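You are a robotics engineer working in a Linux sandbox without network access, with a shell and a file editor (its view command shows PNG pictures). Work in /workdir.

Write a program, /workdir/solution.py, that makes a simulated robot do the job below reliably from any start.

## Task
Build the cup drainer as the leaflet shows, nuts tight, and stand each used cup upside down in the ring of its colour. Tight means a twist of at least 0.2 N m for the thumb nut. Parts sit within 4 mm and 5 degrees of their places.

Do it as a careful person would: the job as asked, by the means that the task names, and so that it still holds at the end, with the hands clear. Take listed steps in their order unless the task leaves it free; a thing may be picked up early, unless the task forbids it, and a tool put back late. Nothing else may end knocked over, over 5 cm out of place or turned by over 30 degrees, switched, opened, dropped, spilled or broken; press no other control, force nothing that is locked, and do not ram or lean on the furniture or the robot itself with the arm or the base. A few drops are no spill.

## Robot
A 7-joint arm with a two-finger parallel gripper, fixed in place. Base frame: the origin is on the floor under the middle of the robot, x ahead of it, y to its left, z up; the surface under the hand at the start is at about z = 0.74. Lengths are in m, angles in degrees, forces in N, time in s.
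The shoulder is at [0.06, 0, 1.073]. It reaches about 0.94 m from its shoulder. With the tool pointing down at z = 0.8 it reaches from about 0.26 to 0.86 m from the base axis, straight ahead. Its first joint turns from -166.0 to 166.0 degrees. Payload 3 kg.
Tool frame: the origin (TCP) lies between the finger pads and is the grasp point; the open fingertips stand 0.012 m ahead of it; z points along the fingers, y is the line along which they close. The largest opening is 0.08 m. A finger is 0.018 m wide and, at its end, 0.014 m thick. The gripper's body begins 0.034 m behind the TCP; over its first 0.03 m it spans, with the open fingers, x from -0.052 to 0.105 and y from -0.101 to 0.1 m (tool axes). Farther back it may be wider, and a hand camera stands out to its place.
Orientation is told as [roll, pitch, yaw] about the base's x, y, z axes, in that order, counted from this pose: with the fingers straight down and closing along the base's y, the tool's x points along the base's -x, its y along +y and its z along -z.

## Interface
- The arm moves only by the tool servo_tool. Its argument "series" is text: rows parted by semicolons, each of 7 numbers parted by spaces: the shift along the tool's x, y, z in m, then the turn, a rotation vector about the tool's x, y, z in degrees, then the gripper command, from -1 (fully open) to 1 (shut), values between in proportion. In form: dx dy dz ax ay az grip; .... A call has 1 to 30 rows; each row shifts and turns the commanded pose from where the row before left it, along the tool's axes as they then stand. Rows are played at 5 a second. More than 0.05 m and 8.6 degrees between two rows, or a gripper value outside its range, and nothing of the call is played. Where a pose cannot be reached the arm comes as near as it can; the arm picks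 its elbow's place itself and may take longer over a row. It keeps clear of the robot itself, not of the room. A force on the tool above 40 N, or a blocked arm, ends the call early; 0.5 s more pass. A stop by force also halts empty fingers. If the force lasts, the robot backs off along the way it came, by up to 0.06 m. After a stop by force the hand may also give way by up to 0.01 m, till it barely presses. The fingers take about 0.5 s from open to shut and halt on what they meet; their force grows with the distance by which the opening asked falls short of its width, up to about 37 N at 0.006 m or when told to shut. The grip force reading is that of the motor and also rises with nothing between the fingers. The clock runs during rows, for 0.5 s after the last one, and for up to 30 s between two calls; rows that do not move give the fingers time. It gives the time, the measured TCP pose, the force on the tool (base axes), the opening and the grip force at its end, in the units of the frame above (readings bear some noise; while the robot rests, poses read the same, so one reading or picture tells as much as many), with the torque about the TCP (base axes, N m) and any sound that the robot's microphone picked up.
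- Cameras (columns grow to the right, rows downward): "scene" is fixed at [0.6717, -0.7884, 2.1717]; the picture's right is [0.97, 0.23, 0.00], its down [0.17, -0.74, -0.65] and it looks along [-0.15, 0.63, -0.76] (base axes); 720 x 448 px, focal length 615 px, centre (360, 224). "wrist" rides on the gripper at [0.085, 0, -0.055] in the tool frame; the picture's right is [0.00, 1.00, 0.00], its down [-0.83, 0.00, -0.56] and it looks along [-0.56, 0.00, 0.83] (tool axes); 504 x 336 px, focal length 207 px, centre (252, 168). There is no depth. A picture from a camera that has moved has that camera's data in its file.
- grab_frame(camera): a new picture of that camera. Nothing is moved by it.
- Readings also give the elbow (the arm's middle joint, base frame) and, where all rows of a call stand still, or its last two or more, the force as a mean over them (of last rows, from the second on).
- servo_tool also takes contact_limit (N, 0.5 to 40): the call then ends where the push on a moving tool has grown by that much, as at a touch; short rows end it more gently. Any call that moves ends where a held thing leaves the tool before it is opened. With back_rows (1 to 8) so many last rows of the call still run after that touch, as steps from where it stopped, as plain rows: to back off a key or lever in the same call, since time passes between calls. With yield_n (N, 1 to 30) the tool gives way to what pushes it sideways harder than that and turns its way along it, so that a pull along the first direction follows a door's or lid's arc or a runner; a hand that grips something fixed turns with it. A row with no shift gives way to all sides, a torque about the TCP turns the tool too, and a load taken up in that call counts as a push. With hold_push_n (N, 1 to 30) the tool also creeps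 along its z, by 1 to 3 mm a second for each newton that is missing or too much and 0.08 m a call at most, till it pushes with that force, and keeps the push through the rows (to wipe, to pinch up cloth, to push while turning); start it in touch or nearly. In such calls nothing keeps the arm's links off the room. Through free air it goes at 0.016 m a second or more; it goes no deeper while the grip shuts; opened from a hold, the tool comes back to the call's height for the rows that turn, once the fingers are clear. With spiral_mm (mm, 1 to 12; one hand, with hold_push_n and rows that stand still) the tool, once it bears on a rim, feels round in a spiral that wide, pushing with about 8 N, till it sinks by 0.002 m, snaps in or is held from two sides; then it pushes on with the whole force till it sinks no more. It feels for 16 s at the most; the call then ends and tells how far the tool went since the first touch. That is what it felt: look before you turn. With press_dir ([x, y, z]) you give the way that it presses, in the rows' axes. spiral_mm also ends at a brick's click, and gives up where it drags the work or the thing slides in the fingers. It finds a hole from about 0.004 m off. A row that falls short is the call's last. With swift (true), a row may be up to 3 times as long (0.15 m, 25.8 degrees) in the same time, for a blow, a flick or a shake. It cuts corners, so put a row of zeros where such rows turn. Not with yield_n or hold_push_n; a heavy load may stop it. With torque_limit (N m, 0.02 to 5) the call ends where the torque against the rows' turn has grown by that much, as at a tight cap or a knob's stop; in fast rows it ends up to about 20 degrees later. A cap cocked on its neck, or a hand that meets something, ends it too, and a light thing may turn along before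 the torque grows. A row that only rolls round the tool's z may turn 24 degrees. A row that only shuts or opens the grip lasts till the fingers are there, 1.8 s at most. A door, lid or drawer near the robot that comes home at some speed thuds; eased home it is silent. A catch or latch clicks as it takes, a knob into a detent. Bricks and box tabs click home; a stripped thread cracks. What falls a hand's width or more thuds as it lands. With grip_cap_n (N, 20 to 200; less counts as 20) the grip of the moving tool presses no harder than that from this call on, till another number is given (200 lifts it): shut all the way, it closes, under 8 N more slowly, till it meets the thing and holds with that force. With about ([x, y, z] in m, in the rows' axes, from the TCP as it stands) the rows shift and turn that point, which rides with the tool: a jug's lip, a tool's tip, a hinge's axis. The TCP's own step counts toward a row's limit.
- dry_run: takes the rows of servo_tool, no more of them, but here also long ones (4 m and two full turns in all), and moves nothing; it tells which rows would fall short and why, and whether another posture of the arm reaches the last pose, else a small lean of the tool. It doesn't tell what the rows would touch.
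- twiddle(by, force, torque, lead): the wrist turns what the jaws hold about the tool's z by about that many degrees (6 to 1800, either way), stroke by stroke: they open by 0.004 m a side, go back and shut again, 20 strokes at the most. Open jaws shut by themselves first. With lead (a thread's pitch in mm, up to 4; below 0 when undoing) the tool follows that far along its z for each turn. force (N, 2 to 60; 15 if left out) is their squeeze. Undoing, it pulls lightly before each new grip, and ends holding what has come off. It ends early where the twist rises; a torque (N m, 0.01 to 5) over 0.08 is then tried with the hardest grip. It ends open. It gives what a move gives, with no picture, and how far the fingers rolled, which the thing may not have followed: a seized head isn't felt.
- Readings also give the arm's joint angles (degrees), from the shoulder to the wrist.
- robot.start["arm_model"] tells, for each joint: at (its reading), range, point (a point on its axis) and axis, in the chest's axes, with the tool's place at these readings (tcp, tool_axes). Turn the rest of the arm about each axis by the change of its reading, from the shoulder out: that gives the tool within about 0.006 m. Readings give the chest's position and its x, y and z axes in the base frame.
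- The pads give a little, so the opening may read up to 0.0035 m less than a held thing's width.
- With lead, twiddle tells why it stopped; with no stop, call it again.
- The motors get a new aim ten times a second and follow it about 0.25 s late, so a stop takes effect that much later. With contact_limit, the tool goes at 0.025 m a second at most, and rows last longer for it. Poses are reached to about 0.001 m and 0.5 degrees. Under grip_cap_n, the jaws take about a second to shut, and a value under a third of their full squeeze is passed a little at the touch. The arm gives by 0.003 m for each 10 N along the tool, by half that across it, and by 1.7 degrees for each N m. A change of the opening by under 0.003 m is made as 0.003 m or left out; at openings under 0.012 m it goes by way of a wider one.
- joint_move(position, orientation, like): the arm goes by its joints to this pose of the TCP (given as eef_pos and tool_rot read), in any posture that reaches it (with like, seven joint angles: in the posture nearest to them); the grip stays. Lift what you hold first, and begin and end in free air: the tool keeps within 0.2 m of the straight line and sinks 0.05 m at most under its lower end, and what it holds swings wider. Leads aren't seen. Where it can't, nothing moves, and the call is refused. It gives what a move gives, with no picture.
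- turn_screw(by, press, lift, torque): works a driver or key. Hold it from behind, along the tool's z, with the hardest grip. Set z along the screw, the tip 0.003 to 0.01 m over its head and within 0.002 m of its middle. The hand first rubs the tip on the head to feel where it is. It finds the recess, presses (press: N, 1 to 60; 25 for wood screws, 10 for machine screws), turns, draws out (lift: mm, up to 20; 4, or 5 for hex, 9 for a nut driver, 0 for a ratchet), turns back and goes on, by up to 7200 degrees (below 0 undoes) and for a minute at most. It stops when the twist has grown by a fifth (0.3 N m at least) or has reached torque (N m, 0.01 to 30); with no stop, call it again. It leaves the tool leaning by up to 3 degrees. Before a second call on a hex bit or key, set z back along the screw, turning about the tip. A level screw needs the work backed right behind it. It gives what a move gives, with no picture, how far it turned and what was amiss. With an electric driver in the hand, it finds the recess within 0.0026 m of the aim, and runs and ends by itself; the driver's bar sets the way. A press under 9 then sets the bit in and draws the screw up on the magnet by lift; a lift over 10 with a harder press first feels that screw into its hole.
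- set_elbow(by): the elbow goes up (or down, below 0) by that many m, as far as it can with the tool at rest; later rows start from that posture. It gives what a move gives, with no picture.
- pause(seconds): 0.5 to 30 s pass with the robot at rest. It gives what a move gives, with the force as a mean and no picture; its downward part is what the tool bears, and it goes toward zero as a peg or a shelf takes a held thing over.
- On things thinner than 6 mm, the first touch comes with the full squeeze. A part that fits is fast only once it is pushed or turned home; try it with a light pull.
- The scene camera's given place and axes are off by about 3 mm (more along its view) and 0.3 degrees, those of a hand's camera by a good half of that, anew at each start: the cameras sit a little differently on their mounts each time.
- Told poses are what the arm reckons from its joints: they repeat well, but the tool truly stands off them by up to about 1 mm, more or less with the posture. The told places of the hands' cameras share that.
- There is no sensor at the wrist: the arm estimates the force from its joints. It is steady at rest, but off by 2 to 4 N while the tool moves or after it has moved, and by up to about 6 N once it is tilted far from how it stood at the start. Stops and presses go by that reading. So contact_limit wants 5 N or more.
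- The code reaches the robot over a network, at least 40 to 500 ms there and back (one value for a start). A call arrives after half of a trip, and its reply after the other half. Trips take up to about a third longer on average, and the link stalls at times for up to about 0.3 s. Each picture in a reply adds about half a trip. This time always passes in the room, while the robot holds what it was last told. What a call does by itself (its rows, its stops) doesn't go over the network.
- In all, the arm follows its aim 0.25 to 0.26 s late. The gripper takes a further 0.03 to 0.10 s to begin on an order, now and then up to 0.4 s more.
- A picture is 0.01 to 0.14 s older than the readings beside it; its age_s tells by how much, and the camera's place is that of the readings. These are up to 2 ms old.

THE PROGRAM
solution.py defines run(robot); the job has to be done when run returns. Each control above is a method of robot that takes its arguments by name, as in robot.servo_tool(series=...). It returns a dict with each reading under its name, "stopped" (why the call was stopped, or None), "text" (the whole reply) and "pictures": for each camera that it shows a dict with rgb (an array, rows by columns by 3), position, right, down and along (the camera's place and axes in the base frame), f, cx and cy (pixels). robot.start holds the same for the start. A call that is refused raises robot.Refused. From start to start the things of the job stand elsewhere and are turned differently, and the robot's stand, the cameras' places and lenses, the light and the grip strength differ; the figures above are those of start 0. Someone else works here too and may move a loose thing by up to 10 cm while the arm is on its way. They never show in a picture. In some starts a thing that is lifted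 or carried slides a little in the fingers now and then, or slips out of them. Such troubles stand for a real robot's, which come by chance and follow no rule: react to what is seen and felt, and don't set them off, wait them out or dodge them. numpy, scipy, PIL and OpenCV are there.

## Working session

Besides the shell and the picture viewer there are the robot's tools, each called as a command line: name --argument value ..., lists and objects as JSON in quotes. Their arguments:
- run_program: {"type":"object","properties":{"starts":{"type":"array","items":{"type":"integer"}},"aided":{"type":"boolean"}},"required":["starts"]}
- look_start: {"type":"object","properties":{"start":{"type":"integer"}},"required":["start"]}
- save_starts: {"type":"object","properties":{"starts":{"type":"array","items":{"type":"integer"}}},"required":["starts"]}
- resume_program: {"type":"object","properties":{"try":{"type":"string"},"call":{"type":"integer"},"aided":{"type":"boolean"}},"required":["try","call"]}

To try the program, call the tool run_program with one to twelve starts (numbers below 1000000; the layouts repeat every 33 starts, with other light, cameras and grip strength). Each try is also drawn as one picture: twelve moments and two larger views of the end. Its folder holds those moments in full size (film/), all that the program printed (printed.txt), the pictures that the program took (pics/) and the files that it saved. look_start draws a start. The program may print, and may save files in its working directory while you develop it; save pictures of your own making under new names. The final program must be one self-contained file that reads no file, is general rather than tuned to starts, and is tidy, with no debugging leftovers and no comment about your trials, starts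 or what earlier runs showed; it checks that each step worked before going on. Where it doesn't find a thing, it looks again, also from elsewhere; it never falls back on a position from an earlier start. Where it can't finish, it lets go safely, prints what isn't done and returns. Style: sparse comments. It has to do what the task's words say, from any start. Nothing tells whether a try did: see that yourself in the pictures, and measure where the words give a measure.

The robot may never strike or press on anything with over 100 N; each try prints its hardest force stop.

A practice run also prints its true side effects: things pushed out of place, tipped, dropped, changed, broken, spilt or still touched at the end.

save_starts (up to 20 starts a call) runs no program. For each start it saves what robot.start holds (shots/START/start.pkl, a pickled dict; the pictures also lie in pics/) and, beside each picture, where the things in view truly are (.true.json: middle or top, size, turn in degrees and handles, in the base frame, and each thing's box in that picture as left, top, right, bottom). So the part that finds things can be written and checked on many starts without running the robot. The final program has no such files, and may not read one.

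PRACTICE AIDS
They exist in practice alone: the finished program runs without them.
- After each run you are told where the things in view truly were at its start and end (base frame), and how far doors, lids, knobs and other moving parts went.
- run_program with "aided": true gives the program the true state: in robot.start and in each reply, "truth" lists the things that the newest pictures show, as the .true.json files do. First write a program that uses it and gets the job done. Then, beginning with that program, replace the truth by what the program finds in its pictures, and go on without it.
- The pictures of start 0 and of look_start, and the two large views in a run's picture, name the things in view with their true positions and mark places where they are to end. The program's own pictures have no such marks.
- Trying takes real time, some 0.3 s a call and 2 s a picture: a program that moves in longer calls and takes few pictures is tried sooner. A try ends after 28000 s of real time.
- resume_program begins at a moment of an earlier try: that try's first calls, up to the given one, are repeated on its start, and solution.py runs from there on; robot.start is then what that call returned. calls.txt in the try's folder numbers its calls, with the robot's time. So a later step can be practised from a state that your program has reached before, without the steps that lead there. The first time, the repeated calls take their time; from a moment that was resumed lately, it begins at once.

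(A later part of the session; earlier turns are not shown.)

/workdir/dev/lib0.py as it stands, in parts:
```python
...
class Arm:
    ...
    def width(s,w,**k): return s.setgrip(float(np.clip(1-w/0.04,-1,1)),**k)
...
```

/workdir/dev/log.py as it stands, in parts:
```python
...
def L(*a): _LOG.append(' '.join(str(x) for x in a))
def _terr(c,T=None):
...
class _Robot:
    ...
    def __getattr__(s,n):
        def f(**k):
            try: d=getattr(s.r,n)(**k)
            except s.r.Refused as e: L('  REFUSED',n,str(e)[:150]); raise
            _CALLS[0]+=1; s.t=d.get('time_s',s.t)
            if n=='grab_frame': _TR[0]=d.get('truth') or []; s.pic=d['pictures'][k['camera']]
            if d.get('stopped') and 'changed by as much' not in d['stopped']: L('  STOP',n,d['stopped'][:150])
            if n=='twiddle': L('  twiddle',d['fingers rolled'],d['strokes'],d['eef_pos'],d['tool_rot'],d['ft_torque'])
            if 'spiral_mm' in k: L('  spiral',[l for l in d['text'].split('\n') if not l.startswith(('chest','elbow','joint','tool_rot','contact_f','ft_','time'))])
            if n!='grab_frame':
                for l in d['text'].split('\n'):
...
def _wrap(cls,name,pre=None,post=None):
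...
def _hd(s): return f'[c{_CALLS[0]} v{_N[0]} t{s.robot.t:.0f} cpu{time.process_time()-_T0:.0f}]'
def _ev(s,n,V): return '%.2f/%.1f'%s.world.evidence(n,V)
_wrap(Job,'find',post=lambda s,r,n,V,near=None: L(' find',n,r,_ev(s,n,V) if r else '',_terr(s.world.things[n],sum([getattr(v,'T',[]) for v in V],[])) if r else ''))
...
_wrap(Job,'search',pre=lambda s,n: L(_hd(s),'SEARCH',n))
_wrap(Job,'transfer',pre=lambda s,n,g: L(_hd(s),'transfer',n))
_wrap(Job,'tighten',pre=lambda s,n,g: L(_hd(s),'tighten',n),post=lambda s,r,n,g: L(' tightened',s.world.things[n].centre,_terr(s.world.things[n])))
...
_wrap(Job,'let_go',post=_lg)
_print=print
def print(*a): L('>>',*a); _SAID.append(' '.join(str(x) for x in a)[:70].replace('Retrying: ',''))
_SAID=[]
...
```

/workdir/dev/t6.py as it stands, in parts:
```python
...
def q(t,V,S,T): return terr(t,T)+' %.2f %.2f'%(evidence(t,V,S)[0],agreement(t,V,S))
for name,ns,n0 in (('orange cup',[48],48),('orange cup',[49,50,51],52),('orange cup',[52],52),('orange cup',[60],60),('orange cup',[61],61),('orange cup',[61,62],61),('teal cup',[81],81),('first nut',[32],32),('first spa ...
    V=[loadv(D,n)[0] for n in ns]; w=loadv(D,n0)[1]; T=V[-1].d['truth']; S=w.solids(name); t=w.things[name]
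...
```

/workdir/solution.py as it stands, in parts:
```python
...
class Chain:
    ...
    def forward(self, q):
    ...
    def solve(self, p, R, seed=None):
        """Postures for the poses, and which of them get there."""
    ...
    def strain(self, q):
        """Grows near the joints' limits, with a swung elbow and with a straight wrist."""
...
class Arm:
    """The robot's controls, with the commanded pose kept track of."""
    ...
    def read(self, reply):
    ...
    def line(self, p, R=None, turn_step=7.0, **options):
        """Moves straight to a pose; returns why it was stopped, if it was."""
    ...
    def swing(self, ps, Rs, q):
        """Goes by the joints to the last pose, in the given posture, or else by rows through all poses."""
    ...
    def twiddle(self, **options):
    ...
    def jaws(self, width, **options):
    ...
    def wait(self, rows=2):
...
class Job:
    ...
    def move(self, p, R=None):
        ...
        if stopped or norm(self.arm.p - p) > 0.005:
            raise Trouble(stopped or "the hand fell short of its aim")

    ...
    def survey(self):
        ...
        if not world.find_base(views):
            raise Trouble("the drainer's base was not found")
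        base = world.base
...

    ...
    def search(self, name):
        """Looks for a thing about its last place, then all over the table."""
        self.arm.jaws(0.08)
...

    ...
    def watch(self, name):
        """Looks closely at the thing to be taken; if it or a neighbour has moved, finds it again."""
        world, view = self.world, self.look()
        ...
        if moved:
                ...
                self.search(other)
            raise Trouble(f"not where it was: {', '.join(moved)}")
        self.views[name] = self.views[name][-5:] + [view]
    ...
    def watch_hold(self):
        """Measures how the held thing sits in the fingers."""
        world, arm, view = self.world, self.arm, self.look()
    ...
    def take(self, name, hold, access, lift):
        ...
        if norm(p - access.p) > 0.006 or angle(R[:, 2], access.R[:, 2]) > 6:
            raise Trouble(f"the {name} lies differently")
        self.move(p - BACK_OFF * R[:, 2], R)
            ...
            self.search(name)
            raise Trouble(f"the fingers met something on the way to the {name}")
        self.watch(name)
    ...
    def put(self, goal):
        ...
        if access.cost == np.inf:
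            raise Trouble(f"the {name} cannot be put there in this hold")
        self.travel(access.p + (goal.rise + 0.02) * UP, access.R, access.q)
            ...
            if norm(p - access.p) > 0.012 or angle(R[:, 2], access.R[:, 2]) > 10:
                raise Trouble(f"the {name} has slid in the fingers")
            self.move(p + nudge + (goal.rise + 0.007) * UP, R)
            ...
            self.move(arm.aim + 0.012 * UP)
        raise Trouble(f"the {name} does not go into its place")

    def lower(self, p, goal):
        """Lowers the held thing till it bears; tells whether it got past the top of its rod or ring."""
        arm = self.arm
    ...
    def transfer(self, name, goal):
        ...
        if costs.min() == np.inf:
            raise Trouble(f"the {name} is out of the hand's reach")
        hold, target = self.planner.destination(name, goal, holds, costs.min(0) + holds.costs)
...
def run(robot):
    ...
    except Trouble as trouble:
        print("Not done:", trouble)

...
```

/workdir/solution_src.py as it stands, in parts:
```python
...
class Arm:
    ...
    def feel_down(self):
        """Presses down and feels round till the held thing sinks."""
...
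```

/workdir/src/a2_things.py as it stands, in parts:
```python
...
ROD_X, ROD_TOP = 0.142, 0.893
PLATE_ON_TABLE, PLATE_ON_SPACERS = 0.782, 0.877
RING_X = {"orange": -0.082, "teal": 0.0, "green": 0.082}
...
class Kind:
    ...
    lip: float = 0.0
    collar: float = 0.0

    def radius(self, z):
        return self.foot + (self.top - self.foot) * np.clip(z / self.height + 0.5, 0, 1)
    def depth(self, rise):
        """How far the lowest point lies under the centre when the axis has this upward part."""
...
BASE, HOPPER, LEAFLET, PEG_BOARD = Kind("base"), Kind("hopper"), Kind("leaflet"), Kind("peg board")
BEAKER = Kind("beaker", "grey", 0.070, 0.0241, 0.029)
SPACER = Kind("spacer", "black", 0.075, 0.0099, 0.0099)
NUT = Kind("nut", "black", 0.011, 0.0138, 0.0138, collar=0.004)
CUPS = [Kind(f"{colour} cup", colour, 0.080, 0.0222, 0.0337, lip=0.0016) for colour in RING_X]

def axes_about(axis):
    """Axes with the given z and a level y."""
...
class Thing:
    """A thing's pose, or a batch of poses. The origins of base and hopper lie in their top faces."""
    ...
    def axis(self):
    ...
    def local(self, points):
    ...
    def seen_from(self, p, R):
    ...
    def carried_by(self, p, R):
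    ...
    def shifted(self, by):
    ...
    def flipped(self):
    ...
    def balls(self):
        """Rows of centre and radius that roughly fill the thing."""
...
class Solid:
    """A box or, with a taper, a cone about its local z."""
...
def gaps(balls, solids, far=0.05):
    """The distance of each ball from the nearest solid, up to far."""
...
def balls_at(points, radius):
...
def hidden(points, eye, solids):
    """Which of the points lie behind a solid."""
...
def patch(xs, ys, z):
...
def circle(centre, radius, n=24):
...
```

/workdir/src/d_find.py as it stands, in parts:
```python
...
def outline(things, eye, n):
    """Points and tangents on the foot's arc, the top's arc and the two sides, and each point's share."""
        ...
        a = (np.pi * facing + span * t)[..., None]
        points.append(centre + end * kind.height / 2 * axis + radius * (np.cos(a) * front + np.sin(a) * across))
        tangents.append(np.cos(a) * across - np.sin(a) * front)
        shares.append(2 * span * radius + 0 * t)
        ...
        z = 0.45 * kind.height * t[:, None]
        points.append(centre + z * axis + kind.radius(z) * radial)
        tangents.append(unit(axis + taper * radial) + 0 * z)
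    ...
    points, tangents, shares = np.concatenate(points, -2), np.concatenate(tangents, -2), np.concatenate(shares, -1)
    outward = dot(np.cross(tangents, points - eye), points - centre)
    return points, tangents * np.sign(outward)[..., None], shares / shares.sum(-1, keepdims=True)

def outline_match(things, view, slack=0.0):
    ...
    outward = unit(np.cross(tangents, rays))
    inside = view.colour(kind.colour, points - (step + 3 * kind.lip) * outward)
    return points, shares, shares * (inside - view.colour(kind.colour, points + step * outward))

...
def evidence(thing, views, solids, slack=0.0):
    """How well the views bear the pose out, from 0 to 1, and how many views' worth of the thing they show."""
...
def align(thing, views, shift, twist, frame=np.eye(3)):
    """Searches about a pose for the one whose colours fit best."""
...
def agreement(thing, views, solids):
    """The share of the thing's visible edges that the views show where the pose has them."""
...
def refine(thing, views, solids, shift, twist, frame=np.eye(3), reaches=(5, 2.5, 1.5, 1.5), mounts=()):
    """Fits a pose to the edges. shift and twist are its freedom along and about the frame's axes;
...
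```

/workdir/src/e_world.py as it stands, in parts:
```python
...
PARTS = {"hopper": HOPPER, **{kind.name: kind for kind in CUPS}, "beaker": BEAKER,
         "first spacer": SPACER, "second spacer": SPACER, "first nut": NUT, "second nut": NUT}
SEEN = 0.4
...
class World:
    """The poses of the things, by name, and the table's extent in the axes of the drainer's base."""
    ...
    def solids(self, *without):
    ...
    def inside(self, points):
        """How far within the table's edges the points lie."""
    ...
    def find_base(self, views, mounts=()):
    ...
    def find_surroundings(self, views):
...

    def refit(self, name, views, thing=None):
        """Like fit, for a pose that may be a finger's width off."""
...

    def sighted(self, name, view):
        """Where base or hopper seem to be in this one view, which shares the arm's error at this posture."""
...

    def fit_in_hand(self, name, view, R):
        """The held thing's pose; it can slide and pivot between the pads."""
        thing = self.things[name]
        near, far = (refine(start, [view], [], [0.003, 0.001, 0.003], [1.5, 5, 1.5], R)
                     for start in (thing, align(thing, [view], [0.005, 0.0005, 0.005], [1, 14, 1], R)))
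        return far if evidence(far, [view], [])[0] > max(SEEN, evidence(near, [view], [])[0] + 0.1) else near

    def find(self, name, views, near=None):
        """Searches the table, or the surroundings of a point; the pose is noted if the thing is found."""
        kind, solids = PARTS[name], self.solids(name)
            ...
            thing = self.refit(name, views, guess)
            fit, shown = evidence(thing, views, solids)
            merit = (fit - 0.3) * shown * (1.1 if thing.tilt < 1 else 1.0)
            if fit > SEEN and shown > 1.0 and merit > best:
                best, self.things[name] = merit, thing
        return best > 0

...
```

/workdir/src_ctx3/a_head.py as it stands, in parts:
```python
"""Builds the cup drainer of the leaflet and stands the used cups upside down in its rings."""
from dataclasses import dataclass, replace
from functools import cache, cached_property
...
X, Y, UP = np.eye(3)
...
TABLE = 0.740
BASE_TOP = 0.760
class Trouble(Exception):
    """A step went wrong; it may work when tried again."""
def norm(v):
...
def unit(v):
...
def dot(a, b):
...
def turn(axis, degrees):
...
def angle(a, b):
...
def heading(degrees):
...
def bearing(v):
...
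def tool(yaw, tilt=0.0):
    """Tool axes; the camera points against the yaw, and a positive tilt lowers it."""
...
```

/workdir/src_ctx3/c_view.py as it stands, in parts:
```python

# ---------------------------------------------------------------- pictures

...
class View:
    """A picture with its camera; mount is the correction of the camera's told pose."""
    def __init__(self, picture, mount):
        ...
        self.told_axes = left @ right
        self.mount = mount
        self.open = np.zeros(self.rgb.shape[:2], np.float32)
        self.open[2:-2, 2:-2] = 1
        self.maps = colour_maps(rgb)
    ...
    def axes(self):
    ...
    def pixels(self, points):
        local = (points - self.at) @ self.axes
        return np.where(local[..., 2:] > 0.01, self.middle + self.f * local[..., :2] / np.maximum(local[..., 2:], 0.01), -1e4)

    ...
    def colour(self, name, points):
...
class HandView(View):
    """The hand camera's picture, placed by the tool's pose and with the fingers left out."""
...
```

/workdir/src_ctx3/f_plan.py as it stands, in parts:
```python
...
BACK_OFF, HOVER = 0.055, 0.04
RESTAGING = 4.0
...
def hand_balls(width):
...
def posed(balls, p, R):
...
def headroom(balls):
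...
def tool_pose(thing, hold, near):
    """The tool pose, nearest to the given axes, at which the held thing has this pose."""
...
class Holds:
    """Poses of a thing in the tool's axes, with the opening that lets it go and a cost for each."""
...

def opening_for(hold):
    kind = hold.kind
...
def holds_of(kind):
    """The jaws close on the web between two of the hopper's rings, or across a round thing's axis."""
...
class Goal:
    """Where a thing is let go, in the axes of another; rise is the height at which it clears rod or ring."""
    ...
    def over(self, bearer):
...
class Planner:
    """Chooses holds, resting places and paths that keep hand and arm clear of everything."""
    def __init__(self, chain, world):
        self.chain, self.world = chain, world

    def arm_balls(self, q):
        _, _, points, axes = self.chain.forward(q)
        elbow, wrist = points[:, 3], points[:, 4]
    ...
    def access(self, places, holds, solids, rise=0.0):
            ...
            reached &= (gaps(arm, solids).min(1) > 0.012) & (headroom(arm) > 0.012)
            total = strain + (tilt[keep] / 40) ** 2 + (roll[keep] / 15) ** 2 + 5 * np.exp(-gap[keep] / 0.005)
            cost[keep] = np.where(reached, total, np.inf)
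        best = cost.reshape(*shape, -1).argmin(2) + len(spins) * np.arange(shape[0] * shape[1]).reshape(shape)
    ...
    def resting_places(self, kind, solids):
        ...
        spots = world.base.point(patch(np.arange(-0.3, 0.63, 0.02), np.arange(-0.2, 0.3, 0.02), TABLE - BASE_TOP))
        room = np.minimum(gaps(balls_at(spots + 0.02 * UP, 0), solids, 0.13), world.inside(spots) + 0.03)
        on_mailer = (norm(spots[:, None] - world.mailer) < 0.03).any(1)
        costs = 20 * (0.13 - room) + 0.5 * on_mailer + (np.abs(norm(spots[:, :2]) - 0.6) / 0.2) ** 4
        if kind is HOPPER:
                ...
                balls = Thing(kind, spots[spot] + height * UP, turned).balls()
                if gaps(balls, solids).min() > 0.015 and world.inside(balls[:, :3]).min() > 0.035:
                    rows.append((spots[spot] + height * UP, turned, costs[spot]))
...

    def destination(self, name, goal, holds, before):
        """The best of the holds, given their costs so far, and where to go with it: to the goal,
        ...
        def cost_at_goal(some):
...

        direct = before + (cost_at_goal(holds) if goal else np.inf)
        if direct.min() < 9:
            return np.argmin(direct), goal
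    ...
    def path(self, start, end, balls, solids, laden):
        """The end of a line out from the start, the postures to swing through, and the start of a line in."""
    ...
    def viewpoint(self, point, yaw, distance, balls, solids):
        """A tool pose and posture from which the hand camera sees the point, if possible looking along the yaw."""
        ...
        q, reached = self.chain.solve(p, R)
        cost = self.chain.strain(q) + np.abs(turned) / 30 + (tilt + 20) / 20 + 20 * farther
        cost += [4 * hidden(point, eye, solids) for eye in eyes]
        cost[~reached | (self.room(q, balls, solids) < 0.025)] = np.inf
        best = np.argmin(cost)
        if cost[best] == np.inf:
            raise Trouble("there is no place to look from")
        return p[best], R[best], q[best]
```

View /workdir/view/a.png

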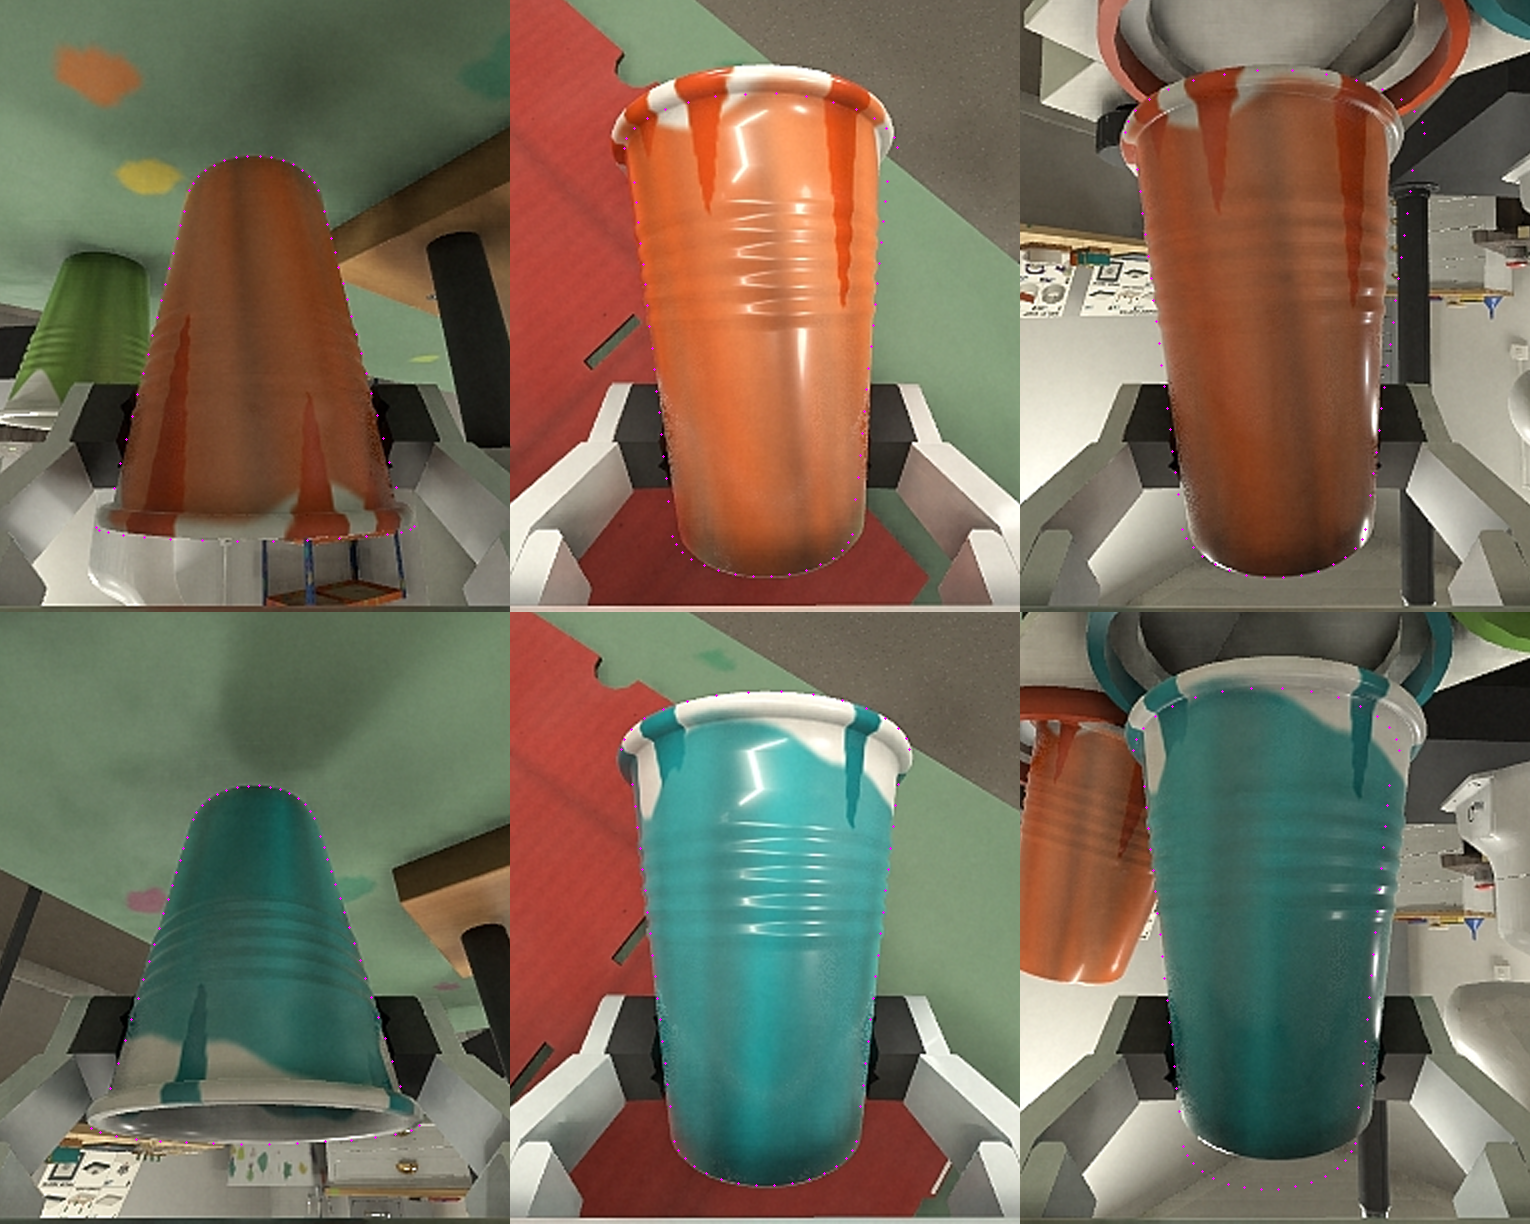

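```bash
cd /workdir && python - <<'E'
def sub(f,a,b,n=1):
    s=open(f).read(); assert s.count(a)>=1,(f,a); open(f,'w').write(s.replace(a,b) if n==0 else s.replace(a,b,n))
f='src/a2_things.py'
sub(f,'''    collar: float = 0.0
''','''    collar: float = 0.0
    bevel: float = 0.0
''')
sub(f,'lip=0.0016) for','lip=0.0016, bevel=0.0018) for')
f='src/c_view.py'
sub(f,'''        self.mount = mount
''','''        self.mount = mount
        self.scale = np.ones(2)
''')
sub(f,'''        return np.where(local[..., 2:] > 0.01, self.middle + self.f * local[..., :2] / np.maximum(local[..., 2:], 0.01), -1e4)''',
'''        depth = local[..., 2:]
        return np.where(depth > 0.01, self.middle + self.f * self.scale * local[..., :2] / np.maximum(depth, 0.01), -1e4)''')
s=open(f).read()+'''
    def narrowed(self, share):
        """The view as it applies to a thing that the fingers squeeze to this share of its width."""
        view = copy(self)
        view.scale = np.array([share, 1])
        return view
'''
open(f,'w').write(s)
sub('src/a_head.py','from dataclasses','from copy import copy\nfrom dataclasses')
f='src/d_find.py'
sub(f,'''        points.append(centre + end * kind.height / 2 * axis + radius * (np.cos(a) * front + np.sin(a) * across))
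''','''        radial = np.cos(a) * front + np.sin(a) * across
        points.append(centre + end * (kind.height / 2 - kind.bevel) * axis + (radius - kind.bevel) * radial)
''')
sub(f,'kind.radius(z) * radial)','(kind.radius(z) - kind.bevel) * radial)')
sub(f,'''    outward = dot(np.cross(tangents, points - eye), points - centre)
    return points, tangents * np.sign(outward)[..., None], shares / shares.sum(-1, keepdims=True)''',
'''    normals = unit(np.cross(tangents, points - eye))
    outward = np.sign(dot(normals, points - centre))[..., None]
    return points + kind.bevel * outward * normals, outward * tangents, shares / shares.sum(-1, keepdims=True)''')
sub(f,'''    inside = view.colour(kind.colour, points - (step + 3 * kind.lip) * outward)
''','''    inside = view.colour(kind.colour, points - (step + 2 * kind.lip) * outward)
    if kind.lip:
        inside[..., 6:12] = np.maximum(inside[..., 6:12], 0.8 * view.colour("white", (points - step * outward)[..., 6:12, :]))
''')

f='src/e_world.py'
s=open(f).read()
a=s.index('    def refit(self'); b=s.index('    def sighted')
s=s[:a]+'''    def merit(self, name, views, thing):
        return (self.evidence(name, views, thing)[0] + 2 * agreement(thing, views, self.solids(name))) / 3

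    def refit(self, name, views, thing=None):
        """Like fit, for a pose that may be a finger's width off."""
        thing = thing or self.things[name]
        twist = [2, 2, 4] if thing.kind is HOPPER else [8, 8, 12]
        near, far = (self.fit(name, views, start) for start in (thing, align(thing, views, [0.009, 0.009, 0.002], twist)))
        return far if self.merit(name, views, far) > self.merit(name, views, near) + 0.1 else near

    def floor(self, name, point):
        """The height of the surface under a point."""
        heights = np.arange(point[2], TABLE, -0.0005)
        under = gaps(balls_at(point * [1, 1, 0] + heights[:, None] * UP, 0), self.solids(name)) < 0
        return heights[under][0] if under.any() else TABLE

    def with_collar(self, name, views):
        """The nut with its collar on the right side: told by its height if it lies flat, else by its outline."""
        nut = self.things[name]
        if abs(nut.axis[2]) > 0.9:
            height = nut.centre[2] - self.floor(name, nut.centre)
            collar_up = abs(nut.axis[2]) > 0.999 and height < (NUT.height + NUT.collar) / 2
            return nut.flipped() if collar_up == (nut.axis[2] > 0) else nut
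        votes = []
        for way in (nut, nut.flipped()):
            points = way.point(circle(-(NUT.height + NUT.collar) / 2 * UP, 0.007, 12))
            votes.append(sum(dot(view.colour("black", points) - 0.5, ~hidden(points + 0.04 * unit(points - view.at), view.at, nut.solids()))
                             for view in views))
        return nut.flipped() if votes[1] > votes[0] else nut

'''+s[b:]
a=s.index('    def fit_in_hand'); b=s.index('    def find(')
s=s[:a]+'''    def fit_in_hand(self, name, view, R):
        """The held thing's pose; it can slide and pivot between the pads."""
        thing = self.things[name]
        near, far = (refine(start, [view], [], [0.002, 0.001, 0.002], [1.5, 5, 1.5], R)
                     for start in (thing, align(thing, [view], [0.004, 0.0003, 0.004], [1, 12, 1], R)))
        merits = [self.merit(name, [view], pose) for pose in (near, far)]
        return far if merits[1] > max(0.55, merits[0] + 0.15) else near

'''+s[b:]
s=s.replace('''            fit, shown = evidence(thing, views, solids)
            merit = (fit - 0.3) * shown * (1.1 if thing.tilt < 1 else 1.0)
            if fit > SEEN and shown > 1.0 and merit > best:
                best, self.things[name] = merit, thing
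''','''            fit, shown = self.merit(name, views, thing), evidence(thing, views, solids)[1]
            score = (fit - 0.3) * shown * (1.1 if thing.tilt < 1 else 1.0)
            if fit > SEEN and shown > 1.0 and score > best:
                best, self.things[name] = score, thing
''')
open(f,'w').write(s)

f='src/f_plan.py'
sub(f,'''        self.chain, self.world = chain, world
''','''        self.chain, self.world = chain, world
        self.variety = 0.0
        self.random = np.random.default_rng(0)
''')
sub(f,'''            total = strain + (tilt[keep] / 40) ** 2 + (roll[keep] / 15) ** 2 + 5 * np.exp(-gap[keep] / 0.005)
            cost[keep] = np.where(reached, total, np.inf)''','''            total = strain + (tilt[keep] / (12 if rise else 40)) ** 2 + (tilt[keep] / 55) ** 8 + (roll[keep] / 15) ** 2
            total += 5 * np.exp(-gap[keep] / 0.005) + self.variety * self.random.random(len(keep)) ** 0.3
            cost[keep] = np.where(reached, total, np.inf)''')
sub(f,'''0.13), world.inside(spots) + 0.03)''','''0.13), world.inside(spots) + 0.01)''')
sub(f,'0.5 * on_mailer','1.2 * on_mailer')
sub(f,'''                if gaps(balls, solids).min() > 0.015 and world.inside(balls[:, :3]).min() > 0.035:''',
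'''                edge_margin = 0.035 if abs(turned[2, 2]) > 0.9 else 0.06
                if gaps(balls, solids).min() > 0.015 and world.inside(balls[:, :3]).min() > edge_margin:''')
sub(f,'''    def destination(self, name, goal, holds, before):''','''    def destination(self, name, goal, holds, before, regrip=False):''')
sub(f,'''        direct = before + (cost_at_goal(holds) if goal else np.inf)
        if direct.min() < 9:''','''        direct = before + (cost_at_goal(holds) if goal and not regrip else np.inf)
        if direct.min() < before.min() + RESTAGING + 1:''')
sub(f,'''        cost = self.chain.strain(q) + np.abs(turned) / 30 + (tilt + 20) / 20 + 20 * farther
''','''        cost = self.chain.strain(q) + np.abs(turned) / 30 + (tilt + 20) / 20 + 20 * farther
        cost += self.variety * self.random.random(len(cost))
''')
E
cat > src/g_job.py <<'E'


# ---------------------------------------------------------------- the job

def standing(kind, x, z, axis=UP):
    return Thing(kind, np.array([x, 0, z]), axes_about(axis))


RODS = (-ROD_X, ROD_X)
STEPS = [
    {"beaker": Goal(standing(BEAKER, 0, BEAKER.height / 2), rise=0.006)},
    {name: Goal(standing(SPACER, x, 0.085), rise=0.0855, drop=0.0475) for name, x in zip(("first spacer", "second spacer"), RODS)},
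    {"hopper": Goal(standing(HOPPER, 0, PLATE_ON_SPACERS - BASE_TOP), rise=0.058)},
    {name: Goal(standing(NUT, x, 0.0165), "hopper", rise=0.009) for name, x in zip(("first nut", "second nut"), RODS)},
    {kind.name: Goal(standing(kind, RING_X[kind.colour], kind.height / 2, -UP), "hopper", rise=0.008) for kind in CUPS},
]
SURVEY = [(-0.15, 0), (0.0, -80), (0.1, 0), (0.15, 80), (0.38, 0)]
WIDE_SURVEY = SURVEY + [(0.6, 0), (0.3, 180), (-0.1, 180)]
NUDGES = np.vstack([0 * UP, circle(0 * UP, 0.0018, 4)])
CUP_SQUEEZE = 0.005
NUT_TIGHT_AT = PLATE_ON_SPACERS + NUT.collar + NUT.height / 2


class Job:
    def __init__(self, robot):
        self.robot = robot
        self.arm = Arm(robot)
        self.world = World()
        self.planner = Planner(self.arm.chain, self.world)
        self.mount = np.zeros(6)
        self.views = {}
        self.held, self.hold, self.misses = None, None, 0
        self.placed = {}

    # ---- moving

    def riding(self):
        hand = hand_balls(self.arm.width)
        return np.vstack([hand, self.hold.balls()]) if self.held else hand

    def move(self, p, R=None):
        stopped = self.arm.line(p, R)
        if stopped or norm(self.arm.p - p) > 0.005:
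            raise Trouble(stopped or "the hand fell short of its aim")

    def travel(self, p, R, q):
        arm = self.arm
        out, postures, into, bend = self.planner.path((arm.aim, arm.aim_R, arm.q), (p, R, q), self.riding(),
                                                      self.world.solids(self.held), bool(self.held))
        if norm(out - arm.aim) > 0.001:
            self.move(out)
        legs = int(np.abs(postures[-1] - postures[0]).max() // 70) + 1
        cuts = np.linspace(0, len(postures) - 1, legs + (legs % 2 if bend else 0) + 1).round().astype(int)
        for first, last in zip(cuts, cuts[1:]):
            ps, Rs = arm.chain.forward(postures[first:last + 1])[:2]
            if last == cuts[-1]:
                ps[-1], Rs[-1] = into, R
            stopped = arm.swing(ps, Rs, postures[last])
            if stopped:
                raise Trouble(stopped)
        if norm(into - p) > 0.001 or norm(arm.p - p) > 0.002:
            self.move(p, R)

    def back_off(self):
        self.arm.line(self.arm.aim - BACK_OFF * self.arm.aim_R[:, 2])

    # ---- looking

    def look(self):
        arm = self.arm
        arm.wait(1)
        picture = self.robot.grab_frame(camera="wrist")["pictures"]["wrist"]
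        if self.held:
            self.world.things[self.held] = self.hold.carried_by(arm.p, arm.R)
        return HandView(picture, self.mount, arm.p, arm.R, arm.width)

    def tour(self, stations, distance):
        """Pictures of the given points along the given bearings, as far as the arm gets there."""
        views = []
        for point, yaw in stations:
            try:
                self.travel(*self.planner.viewpoint(point, yaw, distance, self.riding(), self.world.solids()))
                views.append(self.look())
            except Trouble as trouble:
                print("No view:", trouble)
        if not views:
            raise Trouble("there is no place to look from")
        return views

    def look_round(self, point, yaws):
        ahead = bearing(self.world.base.axes[:, 1])
        return self.tour([(point, ahead + yaw) for yaw in yaws], 0.3)

    def overview(self, stations):
        base = self.world.base
        return self.tour([(base.point([x, -0.03, -0.02]), bearing(base.axes[:, 1]) + yaw) for x, yaw in stations], 0.4)

    def survey(self):
        world, scene_mount = self.world, np.zeros(6)
        views = [View(self.robot.start["pictures"]["scene"], scene_mount)]
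        world.unknown = [Solid(0.85 * UP, np.eye(3), np.array([2, 2, 0.17]))]
        bearings = [0, 45, -45, 90, -90]
        while not world.find_base(views):
            if not bearings:
                raise Trouble("the drainer's base was not found")
            yaw = bearings.pop(0)
            views += self.tour([(0.6 * heading(yaw) + TABLE * UP, yaw)], 0.45)
        base = world.base
        world.unknown = [Solid(base.point([0, y, 0]), base.axes, np.array([2, 0.5, top])) for y, top in ((0, 0.15), (0.68, 0.26))]
        views += self.overview(SURVEY)
        world.find_base(views, (self.mount, scene_mount))
        world.find_surroundings(views)
        missing = [name for name in PARTS if not self.find(name, views)]
        if missing:
            views += self.overview(WIDE_SURVEY[len(SURVEY):])
            for name in missing:
                self.find(name, views)
        world.unknown = []

    def find(self, name, views, near=None):
        found = self.world.find(name, views, near)
        if found:
            self.views[name] = views
        return found

    def search(self, name):
        """Looks for a thing about its last place, then all over the table."""
        self.arm.jaws(0.08)
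        if name in self.world.things:
            last = self.world.things[name].centre
            near = last * [1, 1, 0] + (self.world.floor(name, last) + 0.03) * UP
            if self.find(name, self.look_round(near, (0, -70, 70)), near):
                return
        if not self.find(name, self.overview(WIDE_SURVEY)):
            self.world.things.pop(name, None)
            raise Trouble(f"the {name} was not found")

    def moved(self, name, view):
        fit, shown = self.world.evidence(name, [view], slack=0.003)
        return shown > 0.5 and fit < 0.3 and agreement(self.world.things[name], [view], self.world.solids(name)) < 0.4

    def watch(self, name):
        """Looks closely at the thing to be taken; if it or a neighbour has moved, finds it again."""
        world, view = self.world, self.look()
        moved = [other for other in PARTS if other in world.things and other not in self.placed
                 and norm(world.things[other].centre - self.arm.p) < 0.22 and self.moved(other, view)]
        if moved:
            self.back_off()
            for other in moved:
                self.search(other)
            raise Trouble(f"not where it was: {', '.join(moved)}")
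        views = self.views[name][-5:] + [view]
        thing, alone = world.fit(name, views), world.refit(name, [view])
        if norm(alone.centre - thing.centre) > 0.003 and world.merit(name, [view], alone) > world.merit(name, [view], thing) + 0.2:
            views, thing = [view], alone
        self.views[name], world.things[name] = views, thing
        if thing.kind is NUT:
            world.things[name] = world.with_collar(name, views)

    def watch_hold(self):
        """Measures how the held thing sits in the fingers."""
        world, arm, view = self.world, self.arm, self.look()
        self.check_grip()
        share = min(1, arm.width / width_of(self.hold)) if self.hold.kind in CUPS else 1
        thing = world.fit_in_hand(self.held, view.narrowed(share), arm.R)
        world.things[self.held], self.hold = thing, thing.seen_from(arm.p, arm.R)
        return view

    # ---- taking

    def check_grip(self):
        """If the fingers have lost their thing, finds it again."""
        arm, name, kind = self.arm, self.held, self.hold.kind
        low, high = (0.012, 0.028) if kind is HOPPER else (2 * kind.foot - 0.006, 2 * (kind.top + kind.lip) + 0.003)
        if low < arm.width < high and arm.squeeze > 1.5:
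            return
        self.held = None
        arm.jaws(opening_for(self.hold))
        self.back_off()
        self.search(name)
        raise Trouble(f"the {name} is not in the fingers")

    def grasp_pose(self, name, hold, R):
        p, R = tool_pose(self.world.things[name], hold, R)
        return p + max(0, 0.002 - headroom(posed(hand_balls(self.arm.width), p, R))) * UP, R

    def approach(self, name, hold, access):
        """Brings the open fingers round the thing."""
        arm = self.arm
        arm.jaws(opening_for(hold))
        self.travel(access.p - BACK_OFF * access.R[:, 2] + HOVER * UP, access.R, access.q)
        self.watch(name)
        p, R = self.grasp_pose(name, hold, access.R)
        if norm(p - access.p) > 0.006 or angle(R[:, 2], access.R[:, 2]) > 6:
            raise Trouble(f"the {name} lies differently")
        self.move(p - BACK_OFF * R[:, 2], R)
        arm.line(p, contact_limit=8)
        if norm(arm.p - p) > 0.004:
            self.back_off()
            self.search(name)
            raise Trouble(f"the fingers met something on the way to the {name}")
        self.watch(name)
        p, R = self.grasp_pose(name, hold, R)
        if norm(p - arm.aim) > 0.008 or angle(R[:, 2], arm.aim_R[:, 2]) > 10:
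            self.back_off()
            raise Trouble(f"the {name} lies differently")
        if norm(p - arm.aim) > 0.0015:
            arm.line(p, R, contact_limit=8)

    def take(self, name, hold, access, lift):
        arm = self.arm
        self.approach(name, hold, access)
        seen = self.world.things[name].seen_from(arm.p, arm.R)
        arm.jaws(width_of(seen) - CUP_SQUEEZE if hold.kind in CUPS else 0)
        arm.wait()
        self.held, self.hold, self.misses = name, seen.shifted((hold.centre - seen.centre) * Y), 0
        self.check_grip()
        self.move(arm.aim + lift * UP)

    def fetch(self, name, goal):
        """Takes a thing in a hold that leads to its goal, or first takes up a neighbour that is in the way."""
        world, kind = self.world, PARTS[name]
        thing, holds = world.things[name], holds_of(kind)
        ends = [thing, thing.flipped()] if kind is SPACER else [thing]
        takes = [self.planner.access(end[None], holds, world.solids(name))[0] for end in ends]
        costs = np.array([take.cost for take in takes])
        if costs.min() == np.inf:
            if goal is None:
                raise Trouble(f"the {name} is out of the hand's reach")
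            return self.fetch(self.blocker(name), None)
        hold = self.planner.destination(name, goal, holds, costs.min(0) + holds.costs)[0]
        end = np.argmin(costs[:, hold])
        world.things[name] = ends[end]
        rods = world.base.point(patch(RODS, [0], 0))
        on_rod = kind in (SPACER, HOPPER) and norm((thing.balls()[:, None, :3] - rods)[..., :2]).min() < 0.022
        lowest = thing.centre[2] - (0.042 if kind is HOPPER else kind.depth(thing.axis[2]))
        self.take(name, holds.poses[hold], takes[end][hold], max(0.03, (ROD_TOP + 0.015 - lowest) * on_rod))

    def blocker(self, name):
        """The loose part whose removal helps most."""
        world, planner = self.world, self.planner

        def cost(taken, *without):
            return planner.access(world.things[taken][None], holds_of(PARTS[taken]), world.solids(taken, *without)).cost.min()

        distances = {other: norm(world.things[other].centre - world.things[name].centre)
                     for other in PARTS if other != name and other in world.things and other not in self.placed}
        near = [other for other in distances if distances[other] < 0.25 and cost(other) < np.inf]
        if not near or cost(name, *distances) == np.inf:
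            self.search(name)
            raise Trouble(f"the {name} is out of the hand's reach")
        return min(near, key=lambda other: (cost(name, other), distances[other]))

    # ---- putting

    def single_hold(self):
        poses = self.hold[None]
        return Holds(poses, opening_for(poses), np.zeros(1))

    def deliver(self, goal):
        """Puts the held thing at its goal or, where this hold can't do that, down on the way."""
        self.watch_hold()
        self.misses += 1
        if self.misses > 6:
            return self.set_down()
        self.put(self.planner.destination(self.held, goal if self.misses < 6 else None, self.single_hold(), np.zeros(1), self.misses > 3)[1])

    def put(self, goal):
        arm, world, name = self.arm, self.world, self.held
        access = self.planner.access(goal.over(world.things[goal.on])[None], self.single_hold(), world.solids(name), goal.rise)[0, 0]
        if access.cost == np.inf:
            raise Trouble(f"the {name} cannot be put there in this hold")
        self.travel(access.p + (goal.rise + 0.02) * UP, access.R, access.q)
        for nudge in NUDGES:
            view = self.watch_hold()
            place = goal.over(world.sighted(goal.on, view) if goal.rise else world.base)
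            p, R = tool_pose(place, self.hold, access.R)
            if norm(p - access.p) > 0.012 or angle(R[:, 2], access.R[:, 2]) > 10:
                raise Trouble(f"the {name} has slid in the fingers")
            self.move(p + nudge + (goal.rise + 0.007) * UP, R)
            if self.lower(p + nudge, goal):
                return self.let_go(place.shifted(-goal.drop * UP))
            self.move(p + (goal.rise + 0.02) * UP)
        self.misses += 3
        raise Trouble(f"the {name} does not go into its place")

    def lower(self, p, goal):
        """Lowers the held thing till it bears; tells whether it got past the top of its rod or ring."""
        arm, kind = self.arm, self.hold.kind
        allowed = 0.5 * goal.rise if goal.drop else 0.004 if goal.rise else 0.008
        if kind in CUPS:
            arm.line(p - 0.002 * UP, step=0.002, contact_limit=5)
        else:
            arm.line(p - (0 if goal.drop else 0.005) * UP, contact_limit=6)
            if goal.rise and arm.p[2] - p[2] > allowed:
                arm.feel_down()
        self.check_grip()
        if kind in CUPS and goal.rise:
            self.watch_hold()
            return self.in_place(self.held, goal)
        return arm.p[2] - p[2] < allowed

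    def let_go(self, place):
        world, name = self.world, self.held
        self.held = None
        self.arm.jaws(opening_for(self.hold))
        self.arm.wait()
        world.things[name] = place
        self.back_off()
        self.move(self.arm.aim + HOVER * UP)
        self.views[name] = [self.look()]
        world.things[name] = world.refit(name, self.views[name])
        if world.merit(name, self.views[name], world.things[name]) < SEEN:
            self.search(name)

    def set_down(self):
        """Lowers the held thing on to whatever is under it, and lets go."""
        arm = self.arm
        if not arm.line(arm.aim - headroom(posed(self.riding(), arm.aim, arm.aim_R)) * UP, step=0.004, contact_limit=6):
            arm.line(arm.aim - 0.004 * UP, step=0.002, contact_limit=5)
        self.let_go(self.hold.carried_by(arm.p, arm.R))

    # ---- the nuts

    def tighten(self, name, goal):
        """Spins the nut down, then turns it home in the hardest grip."""
        arm, world = self.arm, self.world
        seat = goal.over(world.things["hopper"]).centre * [1, 1, 0] + NUT_TIGHT_AT * UP
        R = tool(bearing(world.base.axes[:, 0]) + np.array([0, 180]))
        q, reached = arm.chain.solve(np.tile(seat + 0.05 * UP, (2, 1)), R)
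        best = np.argmin(np.abs(q[:, 6] + 90) + 1e3 * ~reached)
        R = R[best]
        arm.jaws(0.042)
        self.travel(seat + 0.05 * UP, R, q[best])
        tight = False
        for _ in range(7):
            self.move(seat + 0.0145 * UP, R)
            if "torque" in (arm.twiddle(by=720, lead=1.25, torque=0.3) or ""):
                self.move(seat + 0.0145 * UP, R)
                tight = self.turn_home(seat + 0.007 * UP, R)
                if tight:
                    break
        arm.jaws(0.042)
        self.move(seat + 0.05 * UP, R)
        self.views[name] = [self.look()]
        world.things[name] = world.refit(name, self.views[name], Thing(NUT, seat, np.eye(3)))
        if not tight:
            self.search(name)
            raise Trouble(f"the {name} has not come tight")

    def turn_home(self, p, R):
        arm = self.arm
        arm.jaws(0.042)
        arm.line(p, turn(UP, 15) @ R, contact_limit=8)
        arm.jaws(0)
        arm.wait()
        gripped = abs(arm.width - 2 * NUT.foot) < 0.004
        stopped = arm.line(arm.aim, turn(UP, -15) @ R, turn_step=2.5, torque_limit=0.5)
        arm.jaws(0.042)
        return gripped and "torque" in (stopped or "")

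    # ---- the steps

    def in_place(self, name, goal):
        thing, place = self.world.things[name], goal.over(self.world.things[goal.on])
        off = thing.centre - place.centre + goal.drop * UP
        if thing.kind is NUT:
            return norm(off[:2]) < 0.005 and -0.011 < off[2] < 0.006 and thing.tilt < 20
        skew = angle(thing.axes[:, 0], place.axes[:, 0]) if thing.kind is HOPPER else 0
        tilt = min(thing.tilt, 180 - thing.tilt) if thing.kind is SPACER else angle(thing.axis, place.axis)
        return norm(off[:2]) < 0.004 and abs(off[2]) < 0.004 and max(tilt, skew) < 4.5

    def advance(self, name, goal):
        """Does the next thing that brings a part to its goal."""
        if self.held:
            self.deliver(goal if self.held == name else None)
        elif name not in self.world.things:
            self.search(name)
        elif not self.in_place(name, goal):
            self.fetch(name, goal)
        else:
            if PARTS[name] is NUT:
                self.tighten(name, goal)
            self.placed[name] = goal

    def place(self, name, goal):
        failures = 0
        for _ in range(40):
            self.planner.variety = 0.7 * max(0, failures - 1)
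            try:
                self.advance(name, goal)
            except Trouble as trouble:
                print("Retrying:", trouble)
                failures += 1
            if name in self.placed or (failures > 9 and not self.held):
                return

    def inspect(self):
        """Looks the drainer over; what is not in its place is to be done again."""
        world = self.world
        views = self.look_round(world.base.point([0, 0, 0.09]), (-50, 50))
        for name, goal in list(self.placed.items()):
            if world.evidence(name, views)[1] > 0.8:
                world.things[name] = world.refit(name, views)
                if world.merit(name, views, world.things[name]) < SEEN or not self.in_place(name, goal):
                    del self.placed[name]
                    self.search(name)

    def build(self):
        self.survey()
        goals = {}
        for step in STEPS:
            goals.update(step)
            for _ in range(3):
                for name, goal in goals.items():
                    if name not in self.placed:
                        self.place(name, goal)
                try:
                    self.inspect()
                except Trouble as trouble:
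                    print("Retrying:", trouble)
                if len(self.placed) == len(goals):
                    break
            else:
                return


def run(robot):
    job = Job(robot)
    try:
        job.build()
        if job.held:
            job.set_down()
    except Trouble as trouble:
        print("Stopped:", trouble)
    undone = [name for step in STEPS for name in step if name not in job.placed]
    print("Not done: " + ", ".join(undone) if undone else "The drainer is built and the cups stand in their rings.")
E
python - <<'E'
def sub(f,a,b,n=1):
    s=open(f).read(); assert s.count(a)>=1,(f,a); open(f,'w').write(s.replace(a,b) if n==0 else s.replace(a,b,n))
f='/workdir/src/f_plan.py'
sub(f,'''def opening_for(hold):''','''def width_of(hold):
    """A round thing's diameter between the pads."""
    return 2 * hold.kind.radius(-dot(hold.centre, hold.axis))


def opening_for(hold):''')
f='/workdir/dev/log.py'
s=open(f).read()
a=s.index("_wrap(Job,'transfer'"); b=s.index("_print=print")
s=s[:a]+'''_wrap(Job,'fetch',pre=lambda s,n,g: L(_hd(s),'FETCH',n,'' if g else 'BLOCKER'))
_wrap(Job,'tighten',pre=lambda s,n,g: L(_hd(s),'tighten',n),post=lambda s,r,n,g: L(' tightened',s.world.things[n].centre,_terr(s.world.things[n])))
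def _pose(R): return f'yaw{bearing(-R[:,0]):.0f} tilt{angle(R[:,2],-UP)*np.sign(-R[2,0]):.0f} roll{angle(R[:,1],UP)-90:.0f}'
def _hs(h): return f'{(h.centre*1e3).round(1)} lean{np.degrees(np.arctan2(-h.axis[0],-h.axis[2])):.1f} side{np.degrees(h.axis[1]):.1f}'
_wrap(Job,'take',pre=lambda s,n,h,a,l: L(_hd(s),'take',_hs(h),_pose(a.R),f'cost{a.cost:.1f} q',a.q.round().astype(int)))
_wrap(Job,'watch',post=lambda s,r,n: L('  watch',f'v{_N[0]}',_ev(s,n,s.views[n][-1:]),_terr(s.world.things[n]),'ALONE' if len(s.views[n])==1 else ''))
_wrap(World,'fit_in_hand',pre=lambda s,n,v,R: setattr(s,'hv',v))
_wrap(Job,'watch_hold',post=lambda s,v: L('  hold',f'v{_N[0]}',_ev(s,s.held,[s.world.hv]),_hs(s.hold),'w',s.arm.width,s.arm.squeeze,_terr(s.world.things[s.held])))
_wrap(Job,'put',pre=lambda s,g: L(_hd(s),'put',g.on,g.pose.centre.round(3),f'tilt{g.pose.tilt:.0f}'))
_wrap(World,'sighted',post=lambda s,r,n,v: L('  sighted',n,((r.centre-s.things[n].centre)*1e3).round(1),f'{bearing(r.axes[:,0])-bearing(s.things[n].axes[:,0]):.2f}'))
_wrap(Job,'lower',post=lambda s,r,p,g: L('  lower',r,((s.arm.p-p)*1e3).round(1),_pose(s.arm.R)))
_wrap(Job,'set_down',pre=lambda s: L(_hd(s),'SET DOWN'))
_wrap(Job,'let_go',pre=lambda s,pl: setattr(s,'lg',s.held),post=lambda s,r,pl: L('  left',f'v{_N[0]}',_ev(s,s.lg,s.views[s.lg][-1:]),'off',((s.world.things[s.lg].centre-pl.centre)*1e3).round(1),_terr(s.world.things[s.lg])))
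_wrap(Job,'look_round',post=lambda s,r,p,y: setattr(s,'lr',r))
_wrap(Job,'inspect',pre=lambda s: L(_hd(s),'inspect'),post=lambda s,r: L(' inspected',*[f'{n[:3]} {_ev(s,n,s.lr)}{_terr(s.world.things[n])};' for n in s.placed]))
'''+s[b:]
s=s.replace("def _ev(s,n,V): return '%.2f/%.1f'%s.world.evidence(n,V)","def _ev(s,n,V): return '%.2f/%.1f'%s.world.evidence(n,V)+' a%.2f'%agreement(s.world.things[n],V,s.world.solids(n))")
s=s.replace("L('  spiral',[l for l in d['text'].split('\\n') if not l.startswith(('chest','elbow','joint','tool_rot','contact_f','ft_','time'))])","L('  spiral',d['time_s'],d['eef_pos'])")
open(f,'w').write(s)
E
sh dev/mk.sh dev/log.py; python -m pyflakes solution.py 2>/dev/null | head; python dev/t6.py | cut -c1-150 | head -12
```

```text
orange cup [48] | near [16 10 -3] 0.08 0.11 | far [-1 3 -3] 76/81 0.62 0.56
orange cup [49, 50, 51] | near [-3 9 0] 85/81 0.41 0.28 | far [0 0 3] 79/81 0.80 0.62
orange cup [52] | near [-3 10 1] 82/81 0.32 0.28 | far [2 0 3] 79/81 0.74 0.54
orange cup [60] | near [-6 -2 -1] 180/159 0.66 0.45 | far [-6 -2 -1] 175/159 0.69 0.50
orange cup [61] | near [-9 -4 -2] 180/159 0.47 0.46 | far [0 0 0] 0.60 0.60
orange cup [61, 62] | near [-7 -4 -2] 180/159 0.25 0.29 | far [0 0 0] 0.53 0.57
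teal cup [81] | near [1 0 1] 0.65 0.76 | far [ 1 3 -4] 84/81 0.73 0.67
first nut [32] | near [ 1 0 -1] 0.70 0.90 | far [1 0 0] 0.70 0.90
first spacer [15] | near [1 0 0] 0.49 0.86 | far [1 0 1] 0.49 0.86
beaker [10] | near [ 0 -1 1] 0.58 0.63 | far [-2 -3 1] 6/0 0.67 0.71
hopper [25] | near [0 0 0] y-0.0 0.93 0.89 | far [0 0 0] y-0.0 0.93 0.89
8 beaker | near [1 0 0] 0.64 0.79 | far [ 1 -1 2] 2/0 0.58 0.76
```

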